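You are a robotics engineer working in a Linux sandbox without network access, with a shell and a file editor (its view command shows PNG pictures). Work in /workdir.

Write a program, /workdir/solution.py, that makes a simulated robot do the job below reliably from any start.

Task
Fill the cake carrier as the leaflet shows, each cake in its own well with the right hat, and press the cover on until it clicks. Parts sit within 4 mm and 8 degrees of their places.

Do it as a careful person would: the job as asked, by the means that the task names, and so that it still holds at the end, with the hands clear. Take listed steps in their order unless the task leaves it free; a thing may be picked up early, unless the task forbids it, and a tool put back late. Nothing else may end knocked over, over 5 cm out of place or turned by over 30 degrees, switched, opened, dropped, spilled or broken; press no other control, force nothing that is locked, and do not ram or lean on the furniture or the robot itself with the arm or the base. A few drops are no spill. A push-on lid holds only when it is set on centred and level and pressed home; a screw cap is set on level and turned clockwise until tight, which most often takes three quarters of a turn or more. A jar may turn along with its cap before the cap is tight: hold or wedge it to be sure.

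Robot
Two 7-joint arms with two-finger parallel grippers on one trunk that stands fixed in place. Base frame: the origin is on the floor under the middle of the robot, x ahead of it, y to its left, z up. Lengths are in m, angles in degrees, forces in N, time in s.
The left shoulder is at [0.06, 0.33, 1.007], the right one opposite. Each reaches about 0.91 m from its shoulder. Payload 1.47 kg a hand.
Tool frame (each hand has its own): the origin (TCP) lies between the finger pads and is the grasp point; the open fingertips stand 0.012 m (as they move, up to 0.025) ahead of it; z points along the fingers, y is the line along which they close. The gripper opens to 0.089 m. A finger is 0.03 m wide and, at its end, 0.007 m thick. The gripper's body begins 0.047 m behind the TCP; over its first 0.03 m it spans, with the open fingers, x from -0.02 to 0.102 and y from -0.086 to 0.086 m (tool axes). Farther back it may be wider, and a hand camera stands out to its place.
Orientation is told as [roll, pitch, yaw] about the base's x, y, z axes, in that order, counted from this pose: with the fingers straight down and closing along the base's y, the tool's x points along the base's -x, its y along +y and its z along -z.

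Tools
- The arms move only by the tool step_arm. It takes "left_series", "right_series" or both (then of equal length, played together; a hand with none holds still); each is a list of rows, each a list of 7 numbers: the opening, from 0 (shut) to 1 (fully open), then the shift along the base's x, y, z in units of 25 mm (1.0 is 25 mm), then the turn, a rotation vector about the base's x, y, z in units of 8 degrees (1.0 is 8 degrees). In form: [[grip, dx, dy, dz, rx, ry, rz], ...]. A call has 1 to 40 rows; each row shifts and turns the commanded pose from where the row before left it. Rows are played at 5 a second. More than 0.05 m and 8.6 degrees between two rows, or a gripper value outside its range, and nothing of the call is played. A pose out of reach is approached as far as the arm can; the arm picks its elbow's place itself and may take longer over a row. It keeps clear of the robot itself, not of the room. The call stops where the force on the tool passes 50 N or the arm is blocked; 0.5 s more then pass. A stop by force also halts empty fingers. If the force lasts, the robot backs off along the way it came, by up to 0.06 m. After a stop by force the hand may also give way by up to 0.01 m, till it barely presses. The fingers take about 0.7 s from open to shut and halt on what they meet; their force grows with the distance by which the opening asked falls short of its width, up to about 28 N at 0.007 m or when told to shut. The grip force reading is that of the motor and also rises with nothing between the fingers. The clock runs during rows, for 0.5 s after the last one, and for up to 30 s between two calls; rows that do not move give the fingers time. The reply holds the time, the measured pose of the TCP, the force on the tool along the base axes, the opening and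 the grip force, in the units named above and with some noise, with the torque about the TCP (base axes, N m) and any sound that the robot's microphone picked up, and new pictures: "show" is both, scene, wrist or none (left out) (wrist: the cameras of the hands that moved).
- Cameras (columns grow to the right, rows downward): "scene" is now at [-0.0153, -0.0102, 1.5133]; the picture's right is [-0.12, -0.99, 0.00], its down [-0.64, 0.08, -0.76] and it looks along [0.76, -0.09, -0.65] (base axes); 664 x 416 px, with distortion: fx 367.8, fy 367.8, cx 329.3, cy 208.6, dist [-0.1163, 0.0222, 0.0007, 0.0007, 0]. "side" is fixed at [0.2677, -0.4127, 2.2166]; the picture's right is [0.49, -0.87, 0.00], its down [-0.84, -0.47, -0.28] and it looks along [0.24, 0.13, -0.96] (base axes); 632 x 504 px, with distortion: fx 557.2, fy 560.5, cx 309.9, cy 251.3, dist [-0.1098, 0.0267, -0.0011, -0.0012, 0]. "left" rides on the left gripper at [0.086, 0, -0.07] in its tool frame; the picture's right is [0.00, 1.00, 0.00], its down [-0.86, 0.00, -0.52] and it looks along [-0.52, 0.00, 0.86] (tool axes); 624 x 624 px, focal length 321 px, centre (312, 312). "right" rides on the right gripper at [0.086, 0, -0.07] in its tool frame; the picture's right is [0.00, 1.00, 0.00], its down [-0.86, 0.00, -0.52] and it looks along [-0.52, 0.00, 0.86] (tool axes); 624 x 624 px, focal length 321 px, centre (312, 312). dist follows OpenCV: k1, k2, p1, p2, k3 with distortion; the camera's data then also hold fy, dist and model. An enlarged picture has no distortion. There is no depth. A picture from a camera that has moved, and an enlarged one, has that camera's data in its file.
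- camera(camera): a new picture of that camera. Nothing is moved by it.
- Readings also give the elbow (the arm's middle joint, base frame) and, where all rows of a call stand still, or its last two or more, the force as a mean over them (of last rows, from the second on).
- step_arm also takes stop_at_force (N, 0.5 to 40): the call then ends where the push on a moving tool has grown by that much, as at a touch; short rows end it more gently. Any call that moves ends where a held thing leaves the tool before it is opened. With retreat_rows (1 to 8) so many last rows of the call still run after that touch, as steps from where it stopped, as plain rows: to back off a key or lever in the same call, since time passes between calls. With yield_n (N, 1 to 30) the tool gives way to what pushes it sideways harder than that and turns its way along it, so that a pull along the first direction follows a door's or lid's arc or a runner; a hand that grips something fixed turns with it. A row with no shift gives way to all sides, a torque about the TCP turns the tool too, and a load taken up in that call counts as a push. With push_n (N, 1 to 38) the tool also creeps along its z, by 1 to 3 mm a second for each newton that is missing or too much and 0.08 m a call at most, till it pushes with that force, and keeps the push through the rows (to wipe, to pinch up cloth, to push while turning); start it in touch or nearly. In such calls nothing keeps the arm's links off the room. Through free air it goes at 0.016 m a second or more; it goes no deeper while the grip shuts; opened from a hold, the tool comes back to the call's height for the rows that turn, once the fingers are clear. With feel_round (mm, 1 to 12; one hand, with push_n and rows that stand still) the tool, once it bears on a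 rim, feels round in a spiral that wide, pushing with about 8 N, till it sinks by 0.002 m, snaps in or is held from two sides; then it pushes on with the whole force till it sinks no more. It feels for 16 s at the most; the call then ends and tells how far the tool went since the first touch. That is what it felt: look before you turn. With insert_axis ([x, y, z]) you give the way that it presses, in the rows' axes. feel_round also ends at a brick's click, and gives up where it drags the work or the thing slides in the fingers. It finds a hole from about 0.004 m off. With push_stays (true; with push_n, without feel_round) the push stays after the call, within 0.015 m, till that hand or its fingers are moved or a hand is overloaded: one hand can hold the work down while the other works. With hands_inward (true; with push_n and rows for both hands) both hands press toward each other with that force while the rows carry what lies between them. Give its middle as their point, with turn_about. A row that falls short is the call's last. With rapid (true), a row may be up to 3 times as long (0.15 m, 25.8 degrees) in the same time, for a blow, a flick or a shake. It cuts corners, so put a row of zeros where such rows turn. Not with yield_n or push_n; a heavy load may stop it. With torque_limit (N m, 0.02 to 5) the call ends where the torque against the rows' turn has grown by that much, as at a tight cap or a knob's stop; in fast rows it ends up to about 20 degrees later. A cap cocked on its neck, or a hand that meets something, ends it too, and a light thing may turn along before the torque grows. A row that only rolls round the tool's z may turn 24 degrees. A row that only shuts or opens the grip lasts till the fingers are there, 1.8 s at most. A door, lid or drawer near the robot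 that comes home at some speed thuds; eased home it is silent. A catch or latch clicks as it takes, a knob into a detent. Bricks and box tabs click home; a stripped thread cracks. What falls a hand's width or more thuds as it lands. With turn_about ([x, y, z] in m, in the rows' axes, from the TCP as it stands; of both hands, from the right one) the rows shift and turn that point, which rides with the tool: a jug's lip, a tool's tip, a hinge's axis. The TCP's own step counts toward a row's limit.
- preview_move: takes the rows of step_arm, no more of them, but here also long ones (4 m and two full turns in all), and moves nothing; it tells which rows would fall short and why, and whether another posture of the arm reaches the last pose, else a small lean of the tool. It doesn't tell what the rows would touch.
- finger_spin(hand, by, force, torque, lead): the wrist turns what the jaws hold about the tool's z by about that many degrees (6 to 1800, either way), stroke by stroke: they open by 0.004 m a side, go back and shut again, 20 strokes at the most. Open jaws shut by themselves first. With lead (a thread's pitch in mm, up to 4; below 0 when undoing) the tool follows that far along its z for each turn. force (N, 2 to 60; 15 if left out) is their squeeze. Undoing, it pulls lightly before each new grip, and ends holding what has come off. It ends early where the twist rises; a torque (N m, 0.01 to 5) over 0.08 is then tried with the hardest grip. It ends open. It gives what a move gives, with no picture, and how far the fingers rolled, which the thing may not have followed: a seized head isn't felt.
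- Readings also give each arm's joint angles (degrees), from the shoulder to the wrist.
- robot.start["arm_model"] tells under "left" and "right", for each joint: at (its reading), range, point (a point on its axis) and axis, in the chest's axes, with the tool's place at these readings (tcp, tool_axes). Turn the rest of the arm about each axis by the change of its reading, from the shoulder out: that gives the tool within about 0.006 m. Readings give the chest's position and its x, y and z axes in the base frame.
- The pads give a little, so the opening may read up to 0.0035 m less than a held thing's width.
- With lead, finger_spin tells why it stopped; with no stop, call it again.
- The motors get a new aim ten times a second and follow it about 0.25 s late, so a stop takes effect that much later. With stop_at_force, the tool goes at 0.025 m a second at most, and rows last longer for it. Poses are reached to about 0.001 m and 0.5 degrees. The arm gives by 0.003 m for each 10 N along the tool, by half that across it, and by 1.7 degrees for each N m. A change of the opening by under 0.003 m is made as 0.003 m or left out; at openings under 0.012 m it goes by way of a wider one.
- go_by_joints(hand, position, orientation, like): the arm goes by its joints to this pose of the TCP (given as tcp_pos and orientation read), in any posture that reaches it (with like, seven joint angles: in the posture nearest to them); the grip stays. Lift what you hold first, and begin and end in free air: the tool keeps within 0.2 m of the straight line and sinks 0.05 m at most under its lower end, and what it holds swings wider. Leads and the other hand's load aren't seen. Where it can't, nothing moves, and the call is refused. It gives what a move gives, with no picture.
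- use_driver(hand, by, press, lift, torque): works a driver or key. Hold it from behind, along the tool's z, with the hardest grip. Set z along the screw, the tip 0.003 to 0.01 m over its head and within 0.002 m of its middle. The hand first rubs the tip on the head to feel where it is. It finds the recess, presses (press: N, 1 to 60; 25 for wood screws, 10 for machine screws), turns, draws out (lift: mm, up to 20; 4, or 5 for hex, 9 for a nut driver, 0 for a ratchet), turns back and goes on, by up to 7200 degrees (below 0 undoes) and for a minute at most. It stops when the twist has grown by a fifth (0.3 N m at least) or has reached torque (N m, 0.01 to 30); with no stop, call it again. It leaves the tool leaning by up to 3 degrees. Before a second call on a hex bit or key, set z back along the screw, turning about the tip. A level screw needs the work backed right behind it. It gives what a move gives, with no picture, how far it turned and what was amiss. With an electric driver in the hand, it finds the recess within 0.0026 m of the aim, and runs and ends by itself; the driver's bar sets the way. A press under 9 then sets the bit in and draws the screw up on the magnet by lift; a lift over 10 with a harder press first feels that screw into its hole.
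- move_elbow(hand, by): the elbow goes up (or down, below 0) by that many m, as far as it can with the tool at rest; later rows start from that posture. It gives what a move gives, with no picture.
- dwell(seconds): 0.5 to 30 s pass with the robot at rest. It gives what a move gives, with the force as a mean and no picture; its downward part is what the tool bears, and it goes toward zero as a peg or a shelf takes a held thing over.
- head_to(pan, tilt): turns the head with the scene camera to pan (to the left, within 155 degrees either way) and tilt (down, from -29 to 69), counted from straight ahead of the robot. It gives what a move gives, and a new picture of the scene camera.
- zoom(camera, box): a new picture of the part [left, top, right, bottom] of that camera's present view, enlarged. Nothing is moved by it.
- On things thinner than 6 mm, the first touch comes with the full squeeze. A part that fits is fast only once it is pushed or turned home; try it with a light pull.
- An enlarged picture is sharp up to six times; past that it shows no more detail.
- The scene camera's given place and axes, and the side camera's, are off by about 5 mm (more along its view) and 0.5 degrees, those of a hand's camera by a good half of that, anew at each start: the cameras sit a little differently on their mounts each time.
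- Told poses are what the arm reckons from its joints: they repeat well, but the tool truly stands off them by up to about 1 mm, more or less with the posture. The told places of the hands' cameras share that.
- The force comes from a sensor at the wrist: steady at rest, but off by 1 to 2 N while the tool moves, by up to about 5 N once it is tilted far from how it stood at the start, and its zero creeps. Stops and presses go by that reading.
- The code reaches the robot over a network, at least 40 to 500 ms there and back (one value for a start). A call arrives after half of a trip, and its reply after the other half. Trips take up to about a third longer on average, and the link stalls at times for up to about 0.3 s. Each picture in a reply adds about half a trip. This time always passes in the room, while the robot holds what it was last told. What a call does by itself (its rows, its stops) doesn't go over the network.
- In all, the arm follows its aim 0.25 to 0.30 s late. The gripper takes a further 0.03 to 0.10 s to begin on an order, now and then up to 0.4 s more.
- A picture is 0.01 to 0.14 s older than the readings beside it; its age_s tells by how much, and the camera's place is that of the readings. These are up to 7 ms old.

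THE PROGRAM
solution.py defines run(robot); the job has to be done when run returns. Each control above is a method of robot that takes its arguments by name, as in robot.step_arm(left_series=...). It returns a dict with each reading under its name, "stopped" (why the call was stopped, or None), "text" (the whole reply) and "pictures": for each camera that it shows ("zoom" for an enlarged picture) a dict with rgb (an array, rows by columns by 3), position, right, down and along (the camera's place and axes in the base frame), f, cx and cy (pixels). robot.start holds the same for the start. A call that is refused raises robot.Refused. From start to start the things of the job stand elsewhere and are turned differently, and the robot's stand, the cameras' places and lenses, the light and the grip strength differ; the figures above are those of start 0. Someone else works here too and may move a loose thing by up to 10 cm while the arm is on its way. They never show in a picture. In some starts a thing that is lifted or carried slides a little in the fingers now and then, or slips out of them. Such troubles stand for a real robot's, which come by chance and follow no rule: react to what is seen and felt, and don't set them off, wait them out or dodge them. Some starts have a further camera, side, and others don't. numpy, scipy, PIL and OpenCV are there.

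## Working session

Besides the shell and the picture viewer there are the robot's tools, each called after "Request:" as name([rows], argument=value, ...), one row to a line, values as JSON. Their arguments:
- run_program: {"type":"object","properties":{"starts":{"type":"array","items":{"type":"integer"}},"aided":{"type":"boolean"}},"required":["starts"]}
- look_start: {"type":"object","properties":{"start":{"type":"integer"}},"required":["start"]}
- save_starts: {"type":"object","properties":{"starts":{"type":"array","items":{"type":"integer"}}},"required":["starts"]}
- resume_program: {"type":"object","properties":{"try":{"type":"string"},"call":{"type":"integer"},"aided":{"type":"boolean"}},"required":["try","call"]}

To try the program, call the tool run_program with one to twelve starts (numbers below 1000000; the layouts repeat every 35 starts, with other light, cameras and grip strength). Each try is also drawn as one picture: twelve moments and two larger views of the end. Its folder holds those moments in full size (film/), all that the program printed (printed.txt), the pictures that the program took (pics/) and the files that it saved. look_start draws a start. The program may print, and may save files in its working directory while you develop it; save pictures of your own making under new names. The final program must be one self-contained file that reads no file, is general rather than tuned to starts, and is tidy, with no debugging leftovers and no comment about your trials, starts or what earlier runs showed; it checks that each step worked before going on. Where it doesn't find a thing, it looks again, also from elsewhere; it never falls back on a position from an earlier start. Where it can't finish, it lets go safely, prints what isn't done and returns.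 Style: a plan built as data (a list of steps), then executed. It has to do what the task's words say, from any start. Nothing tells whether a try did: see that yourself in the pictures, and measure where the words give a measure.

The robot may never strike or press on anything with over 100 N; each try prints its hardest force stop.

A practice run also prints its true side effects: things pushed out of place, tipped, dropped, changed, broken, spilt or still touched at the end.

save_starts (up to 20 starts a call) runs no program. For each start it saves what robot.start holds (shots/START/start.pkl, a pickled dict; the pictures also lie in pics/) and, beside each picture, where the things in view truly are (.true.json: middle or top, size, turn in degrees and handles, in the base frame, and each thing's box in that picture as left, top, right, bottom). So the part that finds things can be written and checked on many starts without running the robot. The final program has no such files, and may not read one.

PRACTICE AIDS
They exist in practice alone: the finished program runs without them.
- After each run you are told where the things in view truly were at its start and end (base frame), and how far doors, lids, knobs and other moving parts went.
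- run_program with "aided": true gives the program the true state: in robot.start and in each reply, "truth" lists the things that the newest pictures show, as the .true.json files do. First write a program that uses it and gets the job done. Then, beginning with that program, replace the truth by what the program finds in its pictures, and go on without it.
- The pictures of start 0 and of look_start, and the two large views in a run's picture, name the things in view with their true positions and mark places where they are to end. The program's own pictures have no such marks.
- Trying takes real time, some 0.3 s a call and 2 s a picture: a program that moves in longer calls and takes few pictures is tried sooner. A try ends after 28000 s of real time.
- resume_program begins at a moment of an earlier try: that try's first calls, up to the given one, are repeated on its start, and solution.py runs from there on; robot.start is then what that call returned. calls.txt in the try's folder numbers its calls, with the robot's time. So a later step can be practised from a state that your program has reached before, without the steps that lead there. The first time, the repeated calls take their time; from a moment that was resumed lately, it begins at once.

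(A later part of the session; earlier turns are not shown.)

View /tmp/m.png

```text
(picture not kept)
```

```bash
cd /workdir && cat src/e_room.py
```

```text
# ---------------------------------------------------------------- planning grips

@dataclass(eq=False)
class Grip:
    """The tool's pose in a thing's frame, the openings that go with it and how far it may be rolled."""
    pose: np.ndarray
    width: float
    squeeze: float
    approach: float
    release: float
    roll: float
    cost: float

    def balls(self, placing):
        return np.vstack([hand_balls(self.width), hand_balls(self.release if placing else self.approach)])

    def poses(self, thing, place, placing, eased=False):
        """The tool poses that have this grip on the thing at a place, from above and clear of the deck."""
        poses, balls = place.pose @ symmetries(thing.shape.turns or 36) @ self.pose, self.balls(placing)
        poses = poses[(np.abs(poses[:, 2, 1]) < np.sin(np.radians(self.roll))) & (poses[:, 2, 2] < -0.08)]
        lacking = place.deck - (apply(poses, balls[:, :3])[..., 2] - balls[:, 3]).min(1)
        poses[:, 2, 3] += np.maximum(lacking, 0)
        return poses[lacking < 0.0003 + (max(place.sink + 0.003, 0.008 * placing) if eased else place.sink)]


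def grips(height, jaws, leans, slides=(0.0,), depths=(0.006,), yaw=0, skew=0, cost=0.0, flip=False):
    """Grips on a point of the thing's axis that lies slide off the pads' middle and depth behind their tips.

    leans maps each lean to its cost; later slides and depths cost more than earlier ones.
    With flip, each also comes with the camera on the other side.
    """
    return [Grip(shift(z=height) @ turn(X, skew) @ tool(yaw, lean) @ shift(-slide, 0, depth - tip_ahead(jaws[0]))
                 @ turn(Z, half_turn), *jaws, cost + extra + 0.12 * i + 0.2 * j)
            for lean, extra in leans.items() for i, slide in enumerate(slides) for j, depth in enumerate(depths)
            for half_turn in (0, 180)[:1 + flip]]


# The width held; the openings to squeeze, to approach and to let go; the greatest roll.
TAB_ENDS = (0.06, 0, 0.08, 0.075, 30)
TAB_FACES = (0.013, 0, 0.04, 0.03, 30)
HANDLE = (0.016, 0, 0.046, 0.04, 45)
HANDLE_ASKEW = (0.018, 0, 0.046, 0.04, 65)
CAKE = (0.042, 0.0395, 0.066, 0.06, 13)
BAND = (0.024, 0.018, 0.038, 0.036, 25)
BAND_TIGHT = (0.024, 0.018, 0.032, 0.032, 35)
CONE = (0.015, 0.008, 0.028, 0.026, 35)
PICK = (0.003, 0, 0.012, 0.012, 45)
BLOCK = (0.05, 0, 0.075, 0.07, 5)
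SHUT = (0, 0, 0, 0, 5)
# Grips that cost this much serve only to fetch a thing out of a place where no other grip gets at it.
AWKWARD = 6
GRIPS = {
    "insert": grips(0.034, TAB_ENDS, {10: 0, 25: 0, 35: 0.05, 45: 0.2}, yaw=90)
    + grips(0.034, TAB_FACES, {0: 0, 20: 0, 35: 0.05, 45: 0.2}),
    "cover": grips(0.136, HANDLE, {0: 0, 15: 0.1, 30: 0.4, 45: 1.2, 58: AWKWARD, 68: AWKWARD})
    + [grip for skew in (-56, -47, -36, -25, 25, 36, 47, 56) for grip in grips(
        0.136, HANDLE_ASKEW, {0: 0, 25: 0.2, 45: 0.5}, depths=(0.008,), skew=skew, cost=AWKWARD + abs(skew) / 20)],
    "cake": grips(0.029, CAKE, {10: 0, 25: 0, 35: 0.1, 45: 0.3, 70: 1}, (-0.002, -0.007), (0.006, 0.004)),
    "hat": grips(0.0045, BAND, {66: 0, 72: 0, 78: 0.05}, (-0.004, -0.007, -0.01), (0.004, 0.002))
    + grips(0.0065, BAND, {60: 0.2, 72: 0}, (-0.012,), (0.004,), cost=0.3)
    + grips(0.0045, BAND, {92: 0, 105: 0, 120: 0.1, 135: 0.3}, (0.0, 0.008), (0.005, 0.0025), flip=True)
    + grips(0.0045, BAND, {92: 0, 105: 0}, (-0.01,), (0.003,), cost=0.3, flip=True)
    + grips(0.023, CONE, {60: 0, 90: 0, 110: 0}, (-0.013,), (0.004,), cost=2, flip=True)
    + grips(-0.009, PICK, {92: 0, 105: 0, 120: 0.1, 135: 0.2}, (0.009,), (0.006, 0.003), cost=2, flip=True)
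    + grips(0.0045, BAND_TIGHT, dict.fromkeys(range(45, 140, 15), 0), (0, 0.008, -0.008, 0.013, -0.013), (0.002,),
            cost=AWKWARD, flip=True),
    "block": [replace(grip, pose=shift(x) @ grip.pose) for x in (0, -0.04, 0.04, -0.07, 0.07) for yaw in (0, 180)
              for grip in grips(0.014, BLOCK, {0: 0, 30: 0.1, 50: 0.3}, yaw=yaw, cost=15 * abs(x))],
}
PRESSES = grips(0, SHUT, {15: 0, 35: 0, 55: 0.2}, (-0.015,), (0,))
# What a hand keeps clear of the other one when both are at work.
BERTH = 0.022
COVER_RISE = 0.115


@dataclass
class Reach:
    """A hand at a thing: the tool's pose, and the arm's posture when it hovers above that."""
    hand: Hand
    grip: Grip
    pose: np.ndarray
    posture: np.ndarray
    cost: float
    helper: "Reach" = None


@dataclass
class Place:
    """Where a thing is or is to go: the fingers stay above the deck and may let it sink the last bit."""
    pose: np.ndarray
    deck: float = TABLE_Z
    sink: float = 0.0
    host: Thing = None
    rise: float = 0.08


@dataclass
class Room:
    """The table with the things on it, and the ways to take hold of them."""
    hands: list
    table: np.ndarray = None
    things: list = field(default_factory=list)
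    tried: list = field(default_factory=list)
    kept_free: list = field(default_factory=list)
    found: set = field(default_factory=set)

    def partner(self, hand):
        return next(one for one in self.hands if one is not hand)

    def boxes(self, hand, height=0.0, partner=None):
        """The table, barred up to a height above it, the wall, the trunk and the other arm (at home or as given).

        Until the tall things are found, all the room that they may take is barred too.
        """
        other = self.partner(hand)
        boxes = [(self.table @ shift(0.375, 0, -0.1), (0.375, 0.6, 0.1 + height), 0),
                 (self.table @ shift(0, 1.114, 0), (2, 0.5, 2), 0),
                 (shift(-0.3, 0, 0.6), (0.46, 0.5, 0.16), 0), (shift(-0.15, 0, 1), (0, 0, 0.6), 0.05)]
        boxes += partner or other.boxes(other.home, FULL_WIDTH, 0.045)
        tall = {"cover": (self.table @ shift(0.375, 0, 0), (0.375, 0.6, 0.18), 0),
                "leaflet": (self.table @ shift(0.62, 0.15, 0), (0.22, 0.4, 0.35), 0)}
        return boxes + [part for kind, part in tall.items() if kind not in self.found]

    def others(self, *skip):
        return [part for thing in self.things if thing not in skip for part in thing.boxes()]

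    def reach(self, hand, thing, grip, place, placing, like=None, partner=None):
        """The best way for a hand to have this grip on the thing at a place.

        With like, an earlier choice is brought up to date: the tool keeps about that turn and the margins are eased.
        """
        leeway = 0.0 if like is None else 0.0015
        poses, balls = grip.poses(thing, place, placing, like is not None), grip.balls(placing)
        poses = poses[norm(apply(poses, [-Arm.HAND * Z])[:, 0] - hand.shoulder) < 0.72]
        turned = np.zeros(len(poses)) if like is None else angle(poses, like)
        poses, turned = poses[turned < 16], turned[turned < 16]
        best = Reach(hand, grip, None, None, np.inf)
        if not len(poses):
            return best
        boxes = self.boxes(hand, partner=partner) + self.others(thing, place.host)
        boxes += place.host.boxes()[1:] if place.host else []
        near, points = Solids(boxes[1:]), apply(poses, balls[:, :3])
        gaps = np.min([near.gap(points + Z * lift, balls[:, 3]) for lift in (0, 0.012, 0.03, 0.055)], 0)
        outward = unit((poses[:, :3, 3] - hand.shoulder) * (1, 1, 0))
        costs = 2 * np.exp(-np.abs(gaps) / 0.003) + 3 * poses[:, 2, 1] ** 2 + grip.cost + turned / 30
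        costs += hand.overreach(place.pose[:3, 3])
        sights = unit(place.pose[:3, 3] - apply(poses, [CAMERA_AT])[:, 0] - Z * place.rise)
        costs += 8 * np.maximum(sights @ place.pose[:3, 2] - 0.75, 0) * (not placing)
        order = np.argsort(costs - (poses[:, :3, 2] * outward).sum(1) - 0.2 * (poses[:, :3, 0] * outward).sum(1))
        solids, tried = Solids(boxes), 0
        for k in order[gaps[order] > 0.0012 - leeway][:8]:
            low, strain = hand.posture(poses[k], balls, solids, bare=True)
            if low is not None:
                high, more = hand.posture(shift(z=place.rise) @ poses[k], balls, solids, low, 1.0, bare=True)
                cost = costs[k] + (strain + more) / 2
                if cost < best.cost:
                    best = Reach(hand, grip, poses[k], high, cost)
                tried += high is not None
            if tried == 2:
                break
        return best

    def reaches(self, thing, place, placing, dearest=AWKWARD):
        """All that is feasible of the hands and grips, cheapest first; what was tried before costs more."""
        found = [self.reach(hand, thing, grip, place, placing)
                 for hand in self.hands for grip in GRIPS[thing.kind] if grip.cost < dearest]
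        for one, old in itertools.product(found, self.tried):
            one.cost += (one.hand is old.hand) * (0.1 + 0.3 * np.exp(-angle(one.grip.pose, old.grip.pose) / 20))
        return sorted((one for one in found if one.cost < np.inf), key=lambda one: one.cost)

    def holder(self, thing):
        """The block, if the thing is a hat that sticks in it."""
        for block in self.things:
            if (thing.kind, block.kind) == ("hat", "block") and tilt(thing.pose) < 25:
                if (np.abs((inverse(block.pose) @ thing.pose)[:3, 3]) < (0.14, 0.025, 0.045)).all():
                    return block
        return None

    def gap(self, balls, *skip):
        """The clearance of some balls from the things on the table."""
        return Solids(self.others(*skip)).gap(balls[None, :, :3], balls[:, 3])[0]

    def perched(self, thing):
        """Whether a loose cake or hat is so near to something else that it may well lie on that."""
        return thing.colour and not self.holder(thing) and self.gap(carried(thing.pose, thing.balls()), thing) < 0.003

    def afloat(self, thing):
        """Whether a cake or hat would have nothing to rest on where it seems to be."""
        balls = carried(thing.pose, thing.balls())
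        return thing.colour and min(self.gap(balls, thing), (balls[:, 2] - balls[:, 3]).min() - TABLE_Z) > 0.015

    def helper(self, thing, pull):
        """The best way for the other hand to hold the block down while a hat is pulled out of it."""
        block, hand = self.holder(thing), self.partner(pull.hand)
        puller = pull.hand.boxes(pull.posture, pull.grip.approach, BERTH, Place.rise)
        hole, options = (inverse(block.pose) @ thing.pose)[0, 3], []
        for offset, grip in itertools.product((-0.1, -0.075, -0.055, 0.055, 0.075, 0.1), PRESSES):
            beyond = 0.14 - np.sign(offset) * (hole + offset)
            if beyond > 0.8 * abs(offset):
                place = Place(block.pose @ shift(hole + offset, 0, BLOCK_TOP), TABLE_Z + BLOCK_TOP, 0.003, block)
                options.append(self.reach(hand, Thing("hat"), grip, place, False, partner=puller))
                options[-1].cost += abs(offset) / beyond
        return min(options, key=lambda one: one.cost)

    def site(self, thing):
        block = self.holder(thing)
        if block:
            return Place(thing.pose, TABLE_Z + BLOCK_TOP + 0.001, 0.002, block)
        covers = thing.kind == "cover" and any(other.kind == "base" and thing.is_over(other) for other in self.things)
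        return Place(thing.pose, rise=COVER_RISE if covers else Place.rise)

    def picks(self, thing, dearest=AWKWARD):
        """The ways to pick a thing up, cheapest first; a wedged hat takes a grip on its band and a helper."""
        picks = self.reaches(thing, self.site(thing), False, dearest)
        if not (thing.wedged and self.holder(thing)):
            return picks
        pulls = [replace(one, helper=self.helper(thing, one)) for one in varied(picks) if one.grip.width == BAND[0]]
        for one in pulls:
            one.cost += one.helper.cost / 2
        return sorted((one for one in pulls if one.cost < np.inf), key=lambda one: one.cost)

    def move(self, thing, pose):
        """Take note that a thing has come to another pose, with what sticks in it."""
        for rider in [one for one in self.things if self.holder(one) is thing]:
            rider.pose = pose @ inverse(thing.pose) @ rider.pose
        thing.pose = pose

    def without(self, absent):
        return replace(self, things=[thing for thing in self.things if thing not in absent])

    def effort(self, thing, goal, dearest):
        """The least cost of taking a thing up plus that of setting it down at the goal, whatever the grips."""
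        ends = [self.picks(thing, dearest)] + ([self.reaches(thing, goal, True)] if goal else [])
        return sum(reaches[0].cost if reaches else np.inf for reaches in ends)

    def clearing(self, thing, goal, movable):
        """One of the movable things and a spot for it that help to get a thing to its goal, or two Nones."""
        absent = sorted(movable, key=lambda one: (one.kind != "block", -norm(one.middle - thing.middle)))
        dearest = AWKWARD if self.without(absent).effort(thing, goal, AWKWARD) < np.inf else np.inf
        for other in list(absent):
            rest = [one for one in absent if one is not other]
            if self.without(rest).effort(thing, goal, dearest) < np.inf:
                absent = rest
        if self.without(absent).effort(thing, goal, dearest) == np.inf:
            return None, None
        between = np.mean([hand.shoulder for hand in self.hands], 0) + 0.42 * X
        for other in reversed(absent):
            room, home, options = self.without([one for one in absent if one is not other]), other.pose, []
            picks = varied(self.picks(other) or self.picks(other, np.inf))
            for spot in self.spots(other, between if other is self.holder(thing) else other.middle)[:1000]:
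                cost = min((self.reach(one.hand, other, one.grip, spot, True).cost for one in picks), default=np.inf)
                if cost < np.inf:
                    self.move(other, spot.pose)
                    cost += room.effort(thing, goal, dearest)
                    self.move(other, home)
                options += [(cost, spot)] * int(cost < np.inf)
                if len(options) == 8:
                    break
            if options:
                return other, min(options, key=lambda option: option[0])[1]
        return None, None

    def hampers(self, coming, thing):
        """Whether something that is yet to come would meet a thing on its way down, or leave no grip for it."""
        balls = carried(thing.pose, thing.balls())
        if Solids(coming.boxes()).gap(balls[:, :3] - np.outer((0, 0.015, 0.03), Z)[:, None], balls[:, 3]).min() < 0.001:
            return True
        if norm(coming.middle - thing.middle) > 0.16 or self.holder(thing):
            return False
        return not replace(self, things=self.things + [coming]).picks(thing) and bool(self.transfer(thing, None)[1])

    def spots(self, thing, towards):
        """Free places on the bare table, those with room round them and near a point first."""
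        rest, balls = thing.shape.rests[0][0], thing.balls()
        rest = rest if thing.kind == "hat" else np.eye(4)
        centres = apply(self.table, grid(np.arange(0.07, 0.6, 0.04), np.arange(-0.52, 0.5, 0.04), 0))
        yaws = [0] if thing.kind == "cake" else np.arange(0, 360 / max(thing.shape.turns, 1), 30)
        poses = np.array([planar(x, y, yaw) @ rest for x, y, _ in centres for yaw in yaws])
        points = apply(poses, balls[:, :3])
        gaps = Solids(self.others(thing) + self.kept_free).gap(points, balls[:, 3])
        on_table = np.abs(apply(inverse(self.table), points.reshape(-1, 3)) - (0.375, 0, 0)) < (0.355, 0.58, 1)
        fine = (gaps > 0.01) & on_table.reshape(len(poses), -1).all(1)
        order = np.argsort(norm(poses[:, :2, 3] - towards[:2]) - 6 * gaps)
        sink = 0.008 if thing.kind == "hat" else 0.002
        return [Place(poses[k], sink=sink) for k in order[fine[order]]]

    def viewpoint(self, point, distance, leans, earlier=()):
        """The hand and the posture that have a camera on a point most easily, from another side than earlier views."""
        options = [(np.inf, None, None)]
        for hand in self.hands:
            solids = Solids(self.boxes(hand, 0.1) + self.others())
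            for (rank, lean), aside in itertools.product(enumerate(leans), (0, 25, -25, 70, -70)):
                yaw = heading(point - hand.shoulder) + aside
                place = point + apply(turn(Z, yaw) @ turn(Y, -lean - 8), [Z * distance])[0]
                if all(unit(place - point) @ unit(view.eye - point) < 0.95 for view in earlier):
                    posture, cost = hand.posture(camera_pose(place, yaw, lean), hand_balls(FULL_WIDTH), solids)
                    options.append((cost + rank + 0.3 * hand.parked + hand.overreach(point), hand, posture))
        return min(options, key=lambda option: option[0])[1:]

    def transfer(self, thing, goal):
        """How to pick a thing up and where to put it: (cost, reach, place), at the goal or at a spot on the way."""
        easy = self.best_transfer(thing, goal, AWKWARD)
        return easy if easy[1] else self.best_transfer(thing, goal, np.inf)

    def best_transfer(self, thing, goal, dearest):
        picks = self.picks(thing, dearest)
        if not picks:
            return np.inf, None, None
        finals = self.reaches(thing, goal, True) if goal else []
        options = [(pick.cost + final.cost, pick, goal) for pick in picks for final in finals
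                   if (pick.hand, pick.grip) == (final.hand, final.grip)]
        direct = min(options, key=lambda option: option[0], default=(np.inf, None, None))
        if direct[0] < 5 or (goal and not finals):
            return direct
        options, spots = [direct], self.spots(thing, (goal.pose if goal else thing.pose)[:3, 3])
        for k, spot in enumerate(spots[:1000]):
            if not k:
                picks = varied(pick for pick in picks if len(pick.grip.poses(thing, spot, True)))
                finals = varied(final for final in finals if len(final.grip.poses(thing, Place(spot.pose), False)))
            onward = min((final.cost + self.reach(final.hand, thing, final.grip, Place(spot.pose), False).cost
                          for final in finals), default=np.inf if goal else 0)
            if onward < 7 and picks:
                cost, pick = min(((pick.cost + self.reach(pick.hand, thing, pick.grip, spot, True).cost, pick)
                                  for pick in picks), key=lambda option: option[0])
                if cost < np.inf:
                    options.append((2 + onward + cost / 2, pick, spot))
            if len(options) > 6:
                break
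        return min(options, key=lambda option: option[0])


def varied(reaches):
    """The cheapest of each hand and turn of the grip among reaches sorted by cost."""
    kinds = {}
    for one in reaches:
        kinds.setdefault((one.hand, *np.round(one.grip.pose[:3, :3], 2).ravel()), one)
    return list(kinds.values())[:8]
```

```bash
cd /workdir; sed -n 1,62p src/d_arm.py; sed -n '/^class Hand/,$p' src/d_arm.py
```

```text
# ---------------------------------------------------------------- the robot's body and its motion

FULL_WIDTH = 0.0888
CAMERA_AT = np.array([0.086, 0.0, -0.07])
CAMERA_LEAN = 31.0
PADS_SEEN_OFF = np.array([0.00125, 0.0, -0.00205])


class Trouble(Exception):
    """A step went wrong and is worth another try."""


def tip_ahead(width):
    """How far the fingertips stand ahead of the TCP."""
    return np.sqrt(0.055 ** 2 - (width / 2 - 0.009) ** 2) - 0.030


@functools.cache
def hand_balls(width):
    """The gripper and its camera as balls (x, y, z, radius) in the tool frame."""
    tip, half = tip_ahead(width), width / 2
    tips = [(x, half + y, tip - 0.0015, 0.0015) for x in (-0.0135, 0.0135) for y in (0.0015, 0.0055)]
    pads = [(x, half + 0.0035, tip - back, 0.0035) for x in (-0.0115, 0, 0.0115) for back in (0.0035, 0.012)]
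    shanks = [(x, half + 0.006, tip - back, 0.006) for x in (-0.009, 0.009) for back in (0.023, 0.035)]
    side = np.array(tips + pads + shanks + [
        (0, half + 0.014, tip - 0.048, 0.017), (0, half + 0.026, tip - 0.063, 0.019),
        (0, half / 2 + 0.031, tip / 2 - 0.077, 0.02), (0, 0.017, -0.067, 0.024),
        (0, 0.024, -0.095, 0.032), (0.086, 0.007, -0.076, 0.027), (0, 0.04, -0.17, 0.02)])
    middle = [(0.05, 0, -0.092, 0.019), (0, 0, -0.125, 0.044), (0, 0, -0.16, 0.044), (-0.04, 0, -0.1, 0.017)]
    back_box = [(-0.053, y, z, 0.004) for y in (-0.012, 0, 0.012) for z in (-0.085, -0.1, -0.115)]
    return np.vstack([side, side * (1, -1, 1, 1), middle, back_box])


def carried(pose, balls):
    return np.c_[apply(pose, balls[:, :3]), balls[:, 3]]


class Solids:
    """Obstacles, each a box (pose, half sides) padded by a radius."""

    def __init__(self, boxes):
        poses, halves, pads = zip(*boxes)
        self.into, self.half, self.pad = inverse(np.array(poses)), np.array(halves, float), np.array(pads)

    def distances(self, points, which=slice(None)):
        into = self.into[which].astype(np.float32)
        local = points.astype(np.float32) @ into[:, :3, :3].reshape(-1, 3).T + into[:, :3, 3].ravel()
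        out = np.abs(local).reshape(len(points), -1, 3) - self.half[which].astype(np.float32)
        x, y, z = out[..., 0], out[..., 1], out[..., 2]
        beyond = np.sqrt(np.maximum(x, 0) ** 2 + np.maximum(y, 0) ** 2 + np.maximum(z, 0) ** 2)
        return beyond + np.minimum(np.maximum(np.maximum(x, y), z), 0) - self.pad[which]

    def gap(self, points, radii):
        """The least clearance, up to 0.05, of each of n sets of balls (n x k x 3)."""
        if points.size > 60000 and len(points) > 1:
            return np.concatenate([self.gap(half, radii) for half in np.array_split(points, 2)])
        middles = points.mean(0)
        spread = norm(points - middles).max(0) + radii
        near = self.distances(middles) - spread[:, None] < 0.05
        gaps = np.full(len(points), 0.05)
        balls = near.any(1)
class Hand(Arm):
    """One arm with its gripper and its camera, as it is driven."""

    def __init__(self, robot, name, hands):
        super().__init__(robot.start, name)
        self.robot, self.hands, self.reply = robot, hands, robot.start
        self.aim, self.opening = self.pose, FULL_WIDTH
        self.gains = np.ones(3, np.float32)
        self.mount = self.told_mount = inverse(self.pose) @ View(robot.start["pictures"][name], self.gains).pose
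        self.home = self.joints

    def read(self, what):
        return np.array(self.reply[f"{self.name}_{what}"], float)

    @property
    def pose(self):
        axes = Rotation.from_euler("xyz", self.read("orientation"), degrees=True).as_matrix()
        return frame(axes, self.read("tcp_pos")) @ FINGERS_DOWN

    @property
    def joints(self):
        return np.radians(self.read("joint angles"))

    @property
    def parked(self):
        return norm(self.pose[:3, 3] - self.tool_pose(self.home)[:3, 3]) < 0.015

    def took(self, reply, aim):
        """Take note of the reply to a move; tells whether that ended without a stop, which halts both hands."""
        self.aim = aim
        for hand in self.hands.values():
            hand.reply = reply
            hand.aim = hand.pose if reply["stopped"] else hand.aim
        return not reply["stopped"]

    def go(self, q, splits=4):
        """Go to a posture by the joints, in halves where the way is bent or is refused."""
        pose, half_way = self.tool_pose(q), (self.joints + q) / 2
        sag = self.tool_pose(half_way)[:3, 3] - (pose[:3, 3] + self.pose[:3, 3]) / 2
        if not splits or (norm(sag) < 0.08 and sag[2] > -0.03):
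            angles = Rotation.from_matrix((pose @ FINGERS_DOWN)[:3, :3]).as_euler("xyz", degrees=True)
            try:
                reply = self.robot.go_by_joints(hand=self.name, position=pose[:3, 3].tolist(),
                                                orientation=angles.tolist(), like=np.degrees(q).tolist())
            except self.robot.Refused as why:
                if not splits:
                    self.refused = np.vstack([self.refused, q])
                    raise Trouble(f"the {self.name} arm refused a move: {why}")
            else:
                if not self.took(reply, pose):
                    raise Trouble(f"the {self.name} arm {reply['stopped']}")
                return
        self.go(half_way, splits - 1)
        self.go(q, splits - 1)

    def line(self, pose, stride=0.02, rest=0, **options):
        """Move straight to a pose; tells whether the hand got there without a stop."""
        way = pose[:3, 3] - self.aim[:3, 3]
        twist = Rotation.from_matrix(pose[:3, :3] @ self.aim[:3, :3].T).as_rotvec(degrees=True)
        count = int(np.clip(np.ceil(max(norm(way) / stride, norm(twist) / 5)), 1, 40 - rest))
        grip = float(np.clip(self.opening / FULL_WIDTH, 0, 1))
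        rows = [[grip, *(way / count / 0.025).tolist(), *(twist / count / 8).tolist()]] * count
        rows += [[grip] + [0.0] * 6] * rest
        return self.took(self.robot.step_arm(**{f"{self.name}_series": rows}, **options), pose)

    def lower(self, pose, force):
        """Go down to a pose, slowly for the last stretch; gives the height at which a touch ended that."""
        if self.line(shift(z=0.03) @ pose, 0.005, rest=1, stop_at_force=force + 1):
            self.aim = self.pose
            self.line(pose, 0.0015, rest=1, stop_at_force=force)
        return self.pose[2, 3] - pose[2, 3]

    def lift(self, pose):
        """Withdraw to a pose, also if a load stirs in the fingers on the way."""
        for _ in range(4):
            if self.line(pose, 0.01):
                break

    def bear(self, force):
        """A small step up or down that brings the upward force on the tool nearer to this one."""
        step = np.clip(0.0004 * (self.read("contact_force")[2] - force), -0.005, 0.005)
        self.line(shift(z=step) @ self.aim, 0.002, rest=4)

    def bear_down(self, force):
        for _ in range(8):
            if self.read("contact_force")[2] < force - 4:
                self.bear(force)

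    def grip(self, opening):
        if opening != self.opening:
            self.opening = opening
            self.line(self.aim, rest=2)

    def view(self, picture):
        """A picture of this hand's camera, with the gripper masked out."""
        view = View(picture, self.gains)
        view.tool = view.pose @ inverse(self.told_mount)
        view.pose = view.tool @ self.mount
        half = self.read("width") / 2
        tip = tip_ahead(2 * half)
        pad = grid((-0.017, 0.017), (half - 0.001, half + 0.014), (tip + 0.001, tip - 0.05))
        knuckle = np.vstack([grid((-0.017, 0.022), (half + 0.001, half + 0.03), tip - 0.037),
                             grid((-0.017, 0.022), (0.012, 0.1), -0.058)])
        body = grid((-0.03, 0.027), (-0.1, 0.1), (-0.046, -0.06))
        for part in (pad, pad * (1, -1, 1), knuckle, knuckle * (1, -1, 1), body):
            view.hide(apply(view.tool, part))
        return view

    def picture(self):
        self.line(self.aim, show="wrist")
        return self.reply["pictures"][self.name]

    def zoom(self, point, radius):
        self.line(self.aim)
        lens = self.robot.start["pictures"][self.name]
        local = apply(inverse(self.pose @ self.mount), [point])[0]
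        centre, scale = np.array([lens["cx"], lens["cy"]]), lens["f"] / local[2]
        half = min(radius * scale, centre.min())
        middle = np.clip(centre + local[:2] * scale, half, 2 * centre - half)
        box = np.r_[middle - half, middle + half].tolist()
        return self.view(self.robot.zoom(camera=self.name, box=box)["pictures"]["zoom"])

    def calibrate(self, pictures):
        """Take the colour balance from the table and the camera's true place from the open fingers' outlines."""
        self.gains = np.mean([wood_gains(picture) for picture in pictures], 0)
        views = [View(picture, self.gains) for picture in pictures]
        for view in views:
            view.pose = self.told_mount
        half, tip = self.read("width") / 2, tip_ahead(self.read("width"))
        pad = np.array([(-0.015, 0, -0.034), (-0.015, 0, -0.0015), (-0.0135, 0, 0), (0.0135, 0, 0),
                        (0.015, 0.002, -0.0004), (0.015, 0.0072, -0.0004), (0.015, 0.0072, -0.016)])
        edges = [Edge("dark", (pad + (0, half, tip)) * (1, side, 1) + PADS_SEEN_OFF) for side in (1, -1)]
        seen, _ = fit(views, edges, np.eye(4), (0.004,) * 3 + (0.3,) * 3, (0.01, 0.006, 0.003, 0.0015, 0.001))
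        self.mount = inverse(seen) @ self.told_mount


def camera_pose(place, yaw, lean):
    """The tool pose that has the camera at a place, looking lean degrees off straight down towards yaw."""
    return shift(*place) @ tool(yaw, CAMERA_LEAN + lean) @ shift(*-CAMERA_AT)
```

```bash
cd /workdir && sed -n 1,235p src/c_things.py; cat dd.py
```

```text
# ---------------------------------------------------------------- the things: shapes and looks

FLAVOURS = ("chocolate", "red velvet", "lemon")
HAT_COLOURS = ("pink", "green", "blue")
FLOOR = 0.004
WELLS = grid((-0.076, 0, 0.076), (-0.04, 0.04), 0)
CAKE_TOP = 0.046
BLOCK_TOP = 0.024
BLOCK_HOLES = grid(np.linspace(-0.12, 0.12, 6), 0, BLOCK_TOP)
HAT_LYING = shift(0, 0, 0.0142) @ turn(Y, 103.3)
HAT_BAND = np.vstack([ring(0.0125, z, 48) for z in (0, 0.009)])
LEAFLET_SHEET = shift(0, 0, 0.0057) @ turn(Y, 30) @ frame(np.array([-Y, Z, -X]).T)
LEAFLET_PLAN = LEAFLET_SHEET @ shift(0.1265, 0.064, 0)
PLAN_SCALE = 0.55
LEVEL_SLACK = (0.004, 0.004, 0.0001, 0.02, 0.02, 2)
# The printed colours, as logarithms of their red, green and blue against the paper's.
INKS = {"chocolate": (-1.01, -1.1, -1.14), "red velvet": (-0.54, -1.03, -1.06), "lemon": (-0.11, -0.36, -0.87),
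        "pink": (-0.48, -0.87, -0.67), "green": (-1.04, -0.67, -0.97), "blue": (-1.05, -0.81, -0.51)}


def corners(a, b, zs):
    return grid((-a, a), (-b, b), zs)


def radial(lift=0.0):
    return unit(ring(1, lift))


def cone_radius(z):
    return 0.0123 - (z - 0.009) * 0.341


def ball(centre, radius):
    return np.vstack([ring(radius * np.cos(a), radius * np.sin(a), 16) for a in np.linspace(-1.4, 1.4, 9)]) + centre


def box(a, b, bottom, top, x=0.0, y=0.0):
    return shift(x, y, (bottom + top) / 2), (a, b, (top - bottom) / 2), 0.0


def bead(z, radius):
    return shift(0, 0, z), (0, 0, 0), radius


@dataclass
class Shape:
    """What a kind of thing looks like, how it may rest on the table and what room it takes."""
    edges: list
    rests: list
    turns: int
    boxes: list
    slack: tuple = LEVEL_SLACK
    squash: float = 0.0
    foot: np.ndarray = None
    tipped_edges: list = None


def base_shape(colour):
    rim = np.vstack([outline(0.1165, 0.081, 0.02), outline(0.122, 0.086, 0.004)])
    probes = [("teal", 1.6, rim), ("teal", -1.6, outline(0.136, 0.1, 0.004)),
              ("wood", -1.6, outline(0.09, 0.055, 0.004))]
    hull = np.vstack([corners(0.1254, 0.0894, (0, 0.005)), corners(0.118, 0.0823, 0.022)])
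    walls = [box(0.003, 0.084, 0, 0.022, x=x) for x in (-0.117, 0.117)]
    walls += [box(0.12, 0.003, 0, 0.022, y=y) for y in (-0.081, 0.081)]
    return Shape([Edge("teal", hull)], [(np.eye(4), probes)], 2, walls + [box(0.126, 0.09, 0, FLOOR)])


def insert_shape(colour):
    plate = np.vstack([grid((-0.106, -0.038, 0.038, 0.106), np.linspace(-0.07, 0.07, 7), 0.016),
                       grid((-0.076, 0, 0.076), (-0.072, 0.072), 0.016)])
    holes = np.vstack([ring(0.014, 0.016, 6) + well for well in WELLS])
    probes = [("white", 1, plate), ("white", -0.7, holes), ("white", -0.3, outline(0.124, 0.088, 0.016))]
    edges = [Edge("white", ring(0.0244, z) + well, 1, radial() * way)
             for well in WELLS for z, way in ((0.017, 1), (0.014, -1))]
    return Shape(edges + [Edge("white", corners(0.1142, 0.0782, (0.014, 0.017)))], [(np.eye(4), probes)], 2,
                 [box(0.114, 0.078, 0, 0.017), box(0.03, 0.007, 0.017, 0.042)])


def cover_shape(colour):
    bars = [(0.1211, 0.1234), (-0.0873, 0.0873)], [(-0.1234, 0.1234), (0.0847, 0.0873)]
    edges = [Edge("pale teal", grid(*bar, (0, 0.006)) * (way, way, 1)) for bar in bars for way in (1, -1)]
    probes = [("pale teal", 0.7, outline(0.122, 0.086, 0.003)), ("teal", -0.7, outline(0.108, 0.072, 0.003)),
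              ("teal", 0.6, grid(np.linspace(-0.045, 0.045, 7), 0, 0.136)),
              ("teal", -0.4, outline(0.065, 0.025, 0.136))]
    return Shape(edges + [Edge("teal", corners(0.0494, 0.0077, (0.1305, 0.141)))] * 2, [(np.eye(4), probes)], 2,
                 [box(0.123, 0.087, 0, 0.112), box(0.05, 0.008, 0.112, 0.142)])


def cake_shape(colour):
    profile = [(0.021, 0), (0.0253, 0.026), (0.0259, 0.03), (0.0244, 0.034), (0.019, 0.037)]
    body = np.vstack([ring(r, z, 32) for r, z in profile])
    hole = Edge("cream", ring(0.0023, 0.0431), 1, Z, 0.625)
    edges = [Edge(colour, body, 0, np.outer(body[:, 2] == 0, -Z), -0.15), hole, hole]
    upright = [(colour, 1, ring(0.0228, 0.033, 16)), (colour, -0.5, ring(0.012, 0.042, 8)),
               ("cream", 0.4, ring(0.015, 0.042, 8)), (colour, -0.4, ring(0.038, 0.033, 16))]
    toppled = [(colour, 0.9, grid(0, (-0.017, 0, 0.017), (0.005, 0.016, 0.027))),
               ("cream", 0.3, grid(0, (-0.008, 0, 0.008), 0.043)),
               (colour, -0.6, np.vstack([grid(0, (-0.036, 0.036), (0, 0.03)), grid(0, 0, (-0.015, 0.046))]))]
    rests = [(shift(0, 0, FLOOR), upright), (shift(0, 0, 0.015) @ turn(Y, 33), upright),
             (shift(0, 0, 0.021) @ turn(Y, 81), toppled)]
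    bun = shift(0, 0, 0.025), (0.0045, 0.0045, 0), 0.021
    return Shape(edges, rests, 0, [bun], (0.004, 0.004, 0.002, 6, 6, 6), 0.157, body, [Edge(colour, body), hole, hole])


def hat_shape(colour):
    flank = radial(0.341)
    stripes = ((0.009, 1), (0.016, -1), (0.0182, 1), (0.026, -1), (0.0282, 1))
    cone = np.vstack([ring(cone_radius(z), z) for z in (0.009, 0.039)])
    edges = [Edge(colour, ring(cone_radius(z) + 0.00013, z), -side, flank) for z, side in stripes]
    edges += [Edge(colour, cone, 0, np.vstack([flank, flank]), -0.15), Edge("white", ball(Z * 0.0439, 0.0041)),
              Edge("gold", HAT_BAND, 0, -Z, 0.4)]
    body = np.vstack([grid(0, (-0.007, 0, 0.007), 0.014), grid(0, (-0.003, 0.003), 0.023), grid(0, 0, 0.033)])
    beside = np.vstack([grid(0, (-0.018, 0.018), (0.01, 0.02)), grid(0, (-0.012, 0.012), 0.035), grid(0, 0, -0.006)])
    lying = [(colour, 1.2, body), ("white", 0.3, grid(0, 0, 0.043)), (colour, -0.8, beside)]
    upright = [(colour, 1.2, ring(0.0095, 0.014, 8)), ("white", 0.3, grid(0, 0, 0.043)),
               (colour, -0.8, ring(0.024, 0.02, 8))]
    rests = [(HAT_LYING, lying), (shift(0, 0, 0.011) @ turn(Y, 62), lying), (shift(0, 0, 0.03), upright),
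             (shift(0, 0, FLOOR + CAKE_TOP), upright)]
    beads = [bead(0.005, 0.0131), bead(0.021, 0.0085), bead(0.033, 0.005), bead(0.044, 0.0042), bead(-0.013, 0.003)]
    return Shape(edges, rests, 0, beads, (0.004, 0.004, 0.003, 15, 15, 15), foot=HAT_BAND)


def block_shape(colour):
    probes = [("block", 0.5, grid(np.linspace(-0.134, 0.134, 12), (-0.018, 0, 0.018), BLOCK_TOP)),
              ("block", -0.3, outline(0.152, 0.038, BLOCK_TOP, 0.02)), ("speck", 1, BLOCK_HOLES)]
    edges = [Edge("block", corners(0.14, 0.025, (0, BLOCK_TOP)))]
    edges += [Edge("wood", ring(0.0022, 0, 12) + hole, 1) for hole in BLOCK_HOLES]
    return Shape(edges, [(np.eye(4), probes)], 1, [box(0.14, 0.025, 0, BLOCK_TOP)])


def sheet_shape(colour):
    probes = [("paper", 1, outline(0.122, 0.06, 0.004, 0.015)), ("paper", -1, outline(0.142, 0.08, 0.004, 0.015))]
    return Shape([Edge("paper", corners(0.129, 0.0665, 0.004))], [(np.eye(4), probes)], 2,
                 [box(0.135, 0.073, 0, 0.004)])


def leaflet_shape(colour):
    paper = apply(LEAFLET_SHEET, grid(np.linspace(-0.2, 0.2, 11), (0.005, 0.138), 0))
    around = np.vstack([grid(np.linspace(-0.2, 0.2, 11), -0.015, 0), grid((-0.225, 0.225), (0.02, 0.06, 0.1), 0)])
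    probes = [("white", 0.6, paper), ("white", -0.6, apply(LEAFLET_SHEET, around)),
              ("teal", 0.6, apply(LEAFLET_PLAN, outline(0.066, 0.046, 0))),
              ("teal", -0.6, apply(LEAFLET_PLAN, outline(0.05, 0.03, 0)))]
    edges = [Edge("white", apply(LEAFLET_SHEET, grid((-0.21, 0.21), (0, 0.297), 0))),
             Edge("teal", apply(LEAFLET_PLAN, corners(0.0695, 0.0495, 0)))]
    sheet = LEAFLET_SHEET @ shift(0, 0.1485, -0.004), (0.21, 0.15, 0.006), 0.0
    return Shape(edges, [(np.eye(4), probes)], 1, [sheet, box(0.08, 0.21, 0, 0.03, x=0.075)],
                 (0.006, 0.006, 0.002, 0.3, 1, 3))


SHAPES = {"base": base_shape, "insert": insert_shape, "cover": cover_shape, "cake": cake_shape, "hat": hat_shape,
          "block": block_shape, "sheet": sheet_shape, "leaflet": leaflet_shape}


class Thing:
    def __init__(self, kind, colour="", pose=None):
        self.kind, self.colour, self.pose = kind, colour, pose
        self.shape, self.share, self.wedged = SHAPES[kind](colour), 0.0, False

    def __str__(self):
        return f"{self.colour} {self.kind}".strip()

    @property
    def middle(self):
        return apply(self.pose, [Z * self.shape.boxes[0][0][2, 3]])[0]

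    @property
    def radius(self):
        return norm(self.hull() - self.middle).max()

    def at(self, pose):
        return Thing(self.kind, self.colour, pose)

    def is_a(self, other):
        return (self.kind, self.colour) == (other.kind, other.colour)

    def is_over(self, base):
        points = apply(inverse(base.pose) @ self.pose, self.balls()[:, :3])
        return (np.abs(points[:, :2]) < (0.12, 0.084)).all(1).any()

    def boxes(self):
        return [(self.pose @ pose, half, pad) for pose, half, pad in self.shape.boxes]

    def balls(self):
        """Balls (x, y, z, radius) in the thing's own frame that mark out its room."""
        parts = []
        for pose, half, pad in self.shape.boxes:
            points = apply(pose, grid(*(np.linspace(-h, h, int(np.ceil(2 * h / 0.03)) + 1) for h in half)))
            parts.append(np.c_[points, np.full(len(points), pad)])
        return np.vstack(parts)

    def hull(self):
        balls = self.balls()
        return apply(self.pose, (balls[:, None, :3] + (balls[:, None, 3:] + 0.001) * ball(0, 1)[::3]).reshape(-1, 3))

    def measure(self, views, slack=None):
        """Move the thing to where it fits the pictures best; gives the share of its edges that they show.

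        A small thing that seems sunk into the table, or a hat just above it, is put on it along the line of sight.
        """
        shape = self.shape
        for reach in (0.008, 0.003):
            edges = shape.tipped_edges if shape.tipped_edges and tilt(self.pose) > 20 else shape.edges
            self.pose, self.share = fit(views, edges, self.pose, slack or shape.slack, np.geomspace(reach, 0.001, 4))
        if not shape.turns:
            self.pose = squared(self.pose)
            above = apply(self.pose, shape.foot)[:, 2].min() - TABLE_Z
            sight = self.pose[:3, 3] - views[-1].eye
            if above < (0.003 if self.kind == "hat" else 0):
                self.pose = shift(*(-sight * above / sight[2])) @ self.pose
                self.share *= above > -0.012
        return self.share

    def odd_rests(self):
        """Ways in which the thing may lie on other things after a fall."""
        raised = [(shift(z=z) @ rest, probes) for rest, probes in self.shape.rests for z in (0, 0.018, 0.034, 0.05)]
        if not self.shape.turns:
            return [(rest @ turn(Y, tip), probes) for rest, probes in raised for tip in (0, -20, 30)]
        tips = [turn(axis, degrees) for axis in ring(1, 0, 8) for degrees in (7, 14, 21, 28)]
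        return raised + [(shift(z=-apply(tip, self.balls()[:, :3])[:, 2].min()) @ tip, raised[0][1]) for tip in tips]

    def candidates(self, views, centre, half, count, rests=None):
        """The likeliest poses in a rectangle of the table, as (score, pose), best first."""
        small = self.shape.turns == 0
        cell, apart = (0.003, 0.025) if small else (0.004, 0.08)
        found = []
        for rest, probes in rests or self.shape.rests:
            yaws = np.arange(0, 360 / max(self.shape.turns, 1), 15 if small else 3)
            yaws = [0] if small and tilt(rest) < 1 else yaws
            probes = [(colour, weight, apply(rest, points)) for colour, weight, points in probes]
            score, yaw, place = sweep(views, probes, centre, half, cell, yaws)
            for _ in range(count):
                best = np.unravel_index(score.argmax(), score.shape)
                found.append((score[best], planar(*place[best], yaw[best]) @ rest))
                score[norm(place - place[best]) < apart] = -9
import pickle,glob,time,sys,os
import numpy as np, cv2
np.set_printoptions(precision=4,suppress=True,linewidth=170)
for _f in sorted(glob.glob('/workdir/src/*.py')): exec(compile(open(_f).read(),_f,'exec'))
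exec(open('/workdir/dl.py').read().replace('    import __main__ as M\n','').replace('M.View','View2').replace('M.',''))
def pads(w,P=(0.0072,0.015,0.0015,0)):
    th,xw,ch,dz=P; tip=tip_ahead(w)+dz; h=w/2
    side=np.array([(-xw,h,tip-.034),(-xw,h,tip-ch),(-xw+ch,h,tip),(xw-ch,h,tip),(xw,h+.002,tip-.0004),(xw,h+th,tip-.0004),(xw,h+th,tip-.016)])
    return [Edge('dark',side*(1,s,1)) for s in(1,-1)]
_V=View
def View2(pic,g,c=np.eye(4)):
    v=_V(pic,g); v.pose=c@v.pose; return v
def cal(d,hand,tags=('insert','base','hat','cover','cake','s0','s1','s2','s3')):
    vs=[]
    for sh in d['shots']:
        if sh['hand']==hand and sh['tag'] in tags: vs.append(View2(sh['pic'],wood_gains(sh['pic']),inverse(sh['pose']))); w=sh['width']
    return fit(vs,pads(w),np.eye(4),(.004,.004,.004,.3,.3,.3),reaches=(.01,.006,.003,.0015,.001))[0]
def prep(d,bias=(-.00125,0,.00205)):
    C={h:cal(d,h)@shift(*bias) for h in('left','right')}
    G={h:np.mean([wood_gains(sh['pic']) for sh in d['shots'] if sh['hand']==h and sh['tag'][0]=='s'],0) for h in C}
    for sh in d['shots']:
        T=sh['pose']; v=sh['v']=View2(sh['pic'],G[sh['hand']],T@inverse(C[sh['hand']])@inverse(T))
        w=sh['width']/2; tip=tip_ahead(2*w)
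        for s in(1,-1):
            v.hide(apply(T,grid((-.017,.017),(s*(w-.001),s*(w+.014)),(tip+.001,tip-.05))))
            v.hide(apply(T,np.vstack([grid((-.017,.022),(s*(w+.001),s*(w+.03)),tip-.037),grid((-.017,.022),(s*.012,s*.1),-.058)])))
        v.hide(apply(T,grid((-.03,.027),(-.1,.1),(-.046,-.06))))
def load(only=None):
    D=fixed(only)
    for d in D.values(): prep(d)
    return D
def tpose(t): return planar(*t['centre'][:2],t['yaw'],t['centre'][2]-t['size'][2]/2)
def views(d,*tags): return [x['v'] for x in d['shots'] if x['tag'] in tags]
def truths(d,name): return [t for t in d['truth'] if name in t['name']]
def over(v,P,rad,items,size=380,gain=1.0):
    """items: (edges,pose,col)"""
    P=np.array(P,float); im=np.ascontiguousarray(np.clip(crop(v,v.rgb*gain,P,rad,size),0,255).astype(np.uint8))
    u=v.project(P); k=rad*v.focal[0]/norm(P-v.eye)
    for E,p,col in items:
        for e in E:
            pts,_=e.trace(v,p)
            if len(pts):
                for x in (v.project(apply(p,pts))-u)*size/2/k+size/2: cv2.circle(im,(int(x[0]),int(x[1])),0,col,-1)
    return im
SURVEYS=[0,1,2,3,5,6,7,8,9,11,12,13,14,18]
def each(L=SURVEYS):
    for s in L: yield s,load((s,))[s]
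def lv(f):
    d=pickle.load(open(f,'rb')); v=View.__new__(View); v.rgb=d['rgb'].astype(np.float32); v.pose=d['pose']; v.tool=d['tool']; v.focal=d['focal']; v.centre=d['centre']; v.open=d['open'].astype(np.float32); v.dist=None; v.maps={}
    return v,Thing(*d['thing']),d['truth']
class FakeRobot:
    class Refused(Exception): pass
    def __init__(s,start): s.start=start
def state(f):
    d=pickle.load(open(f,'rb')); st=d['start'] or pickle.load(open(sorted(glob.glob(os.path.dirname(f)+'/*insert.pkl'))[0],'rb'))['start']
    job=Job(FakeRobot(st)); job.room.table=d['table']; job.room.things=[Thing(*t) for t in d['things']]; job.room.found={'cover','leaflet'}; job.base=next(t for t in job.room.things if t.kind=='base')
    for n,h in job.hands.items():
        h.home=d['homes'][n]; h.q=d['joints'][n]
    for k,c,host,seat,th in d['plan']:
        job.plan.append(Step(k,c,job.plan[host] if host is not None else None,seat,job.room.things[th] if th is not None else None))
    job.base=job.plan[0].thing
    return job
def truth(s):
    import json
    T={}
    for f in glob.glob(f'shots/{s}/pics/*.true.json')+glob.glob(f'shots/{s}/*.true.json'):
        d=json.load(open(f)); d=d if isinstance(d,list) else d.get('things',d)
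        for t in d: T[t['name'],tuple(t['centre'])]=t
    return list(T.values())
```

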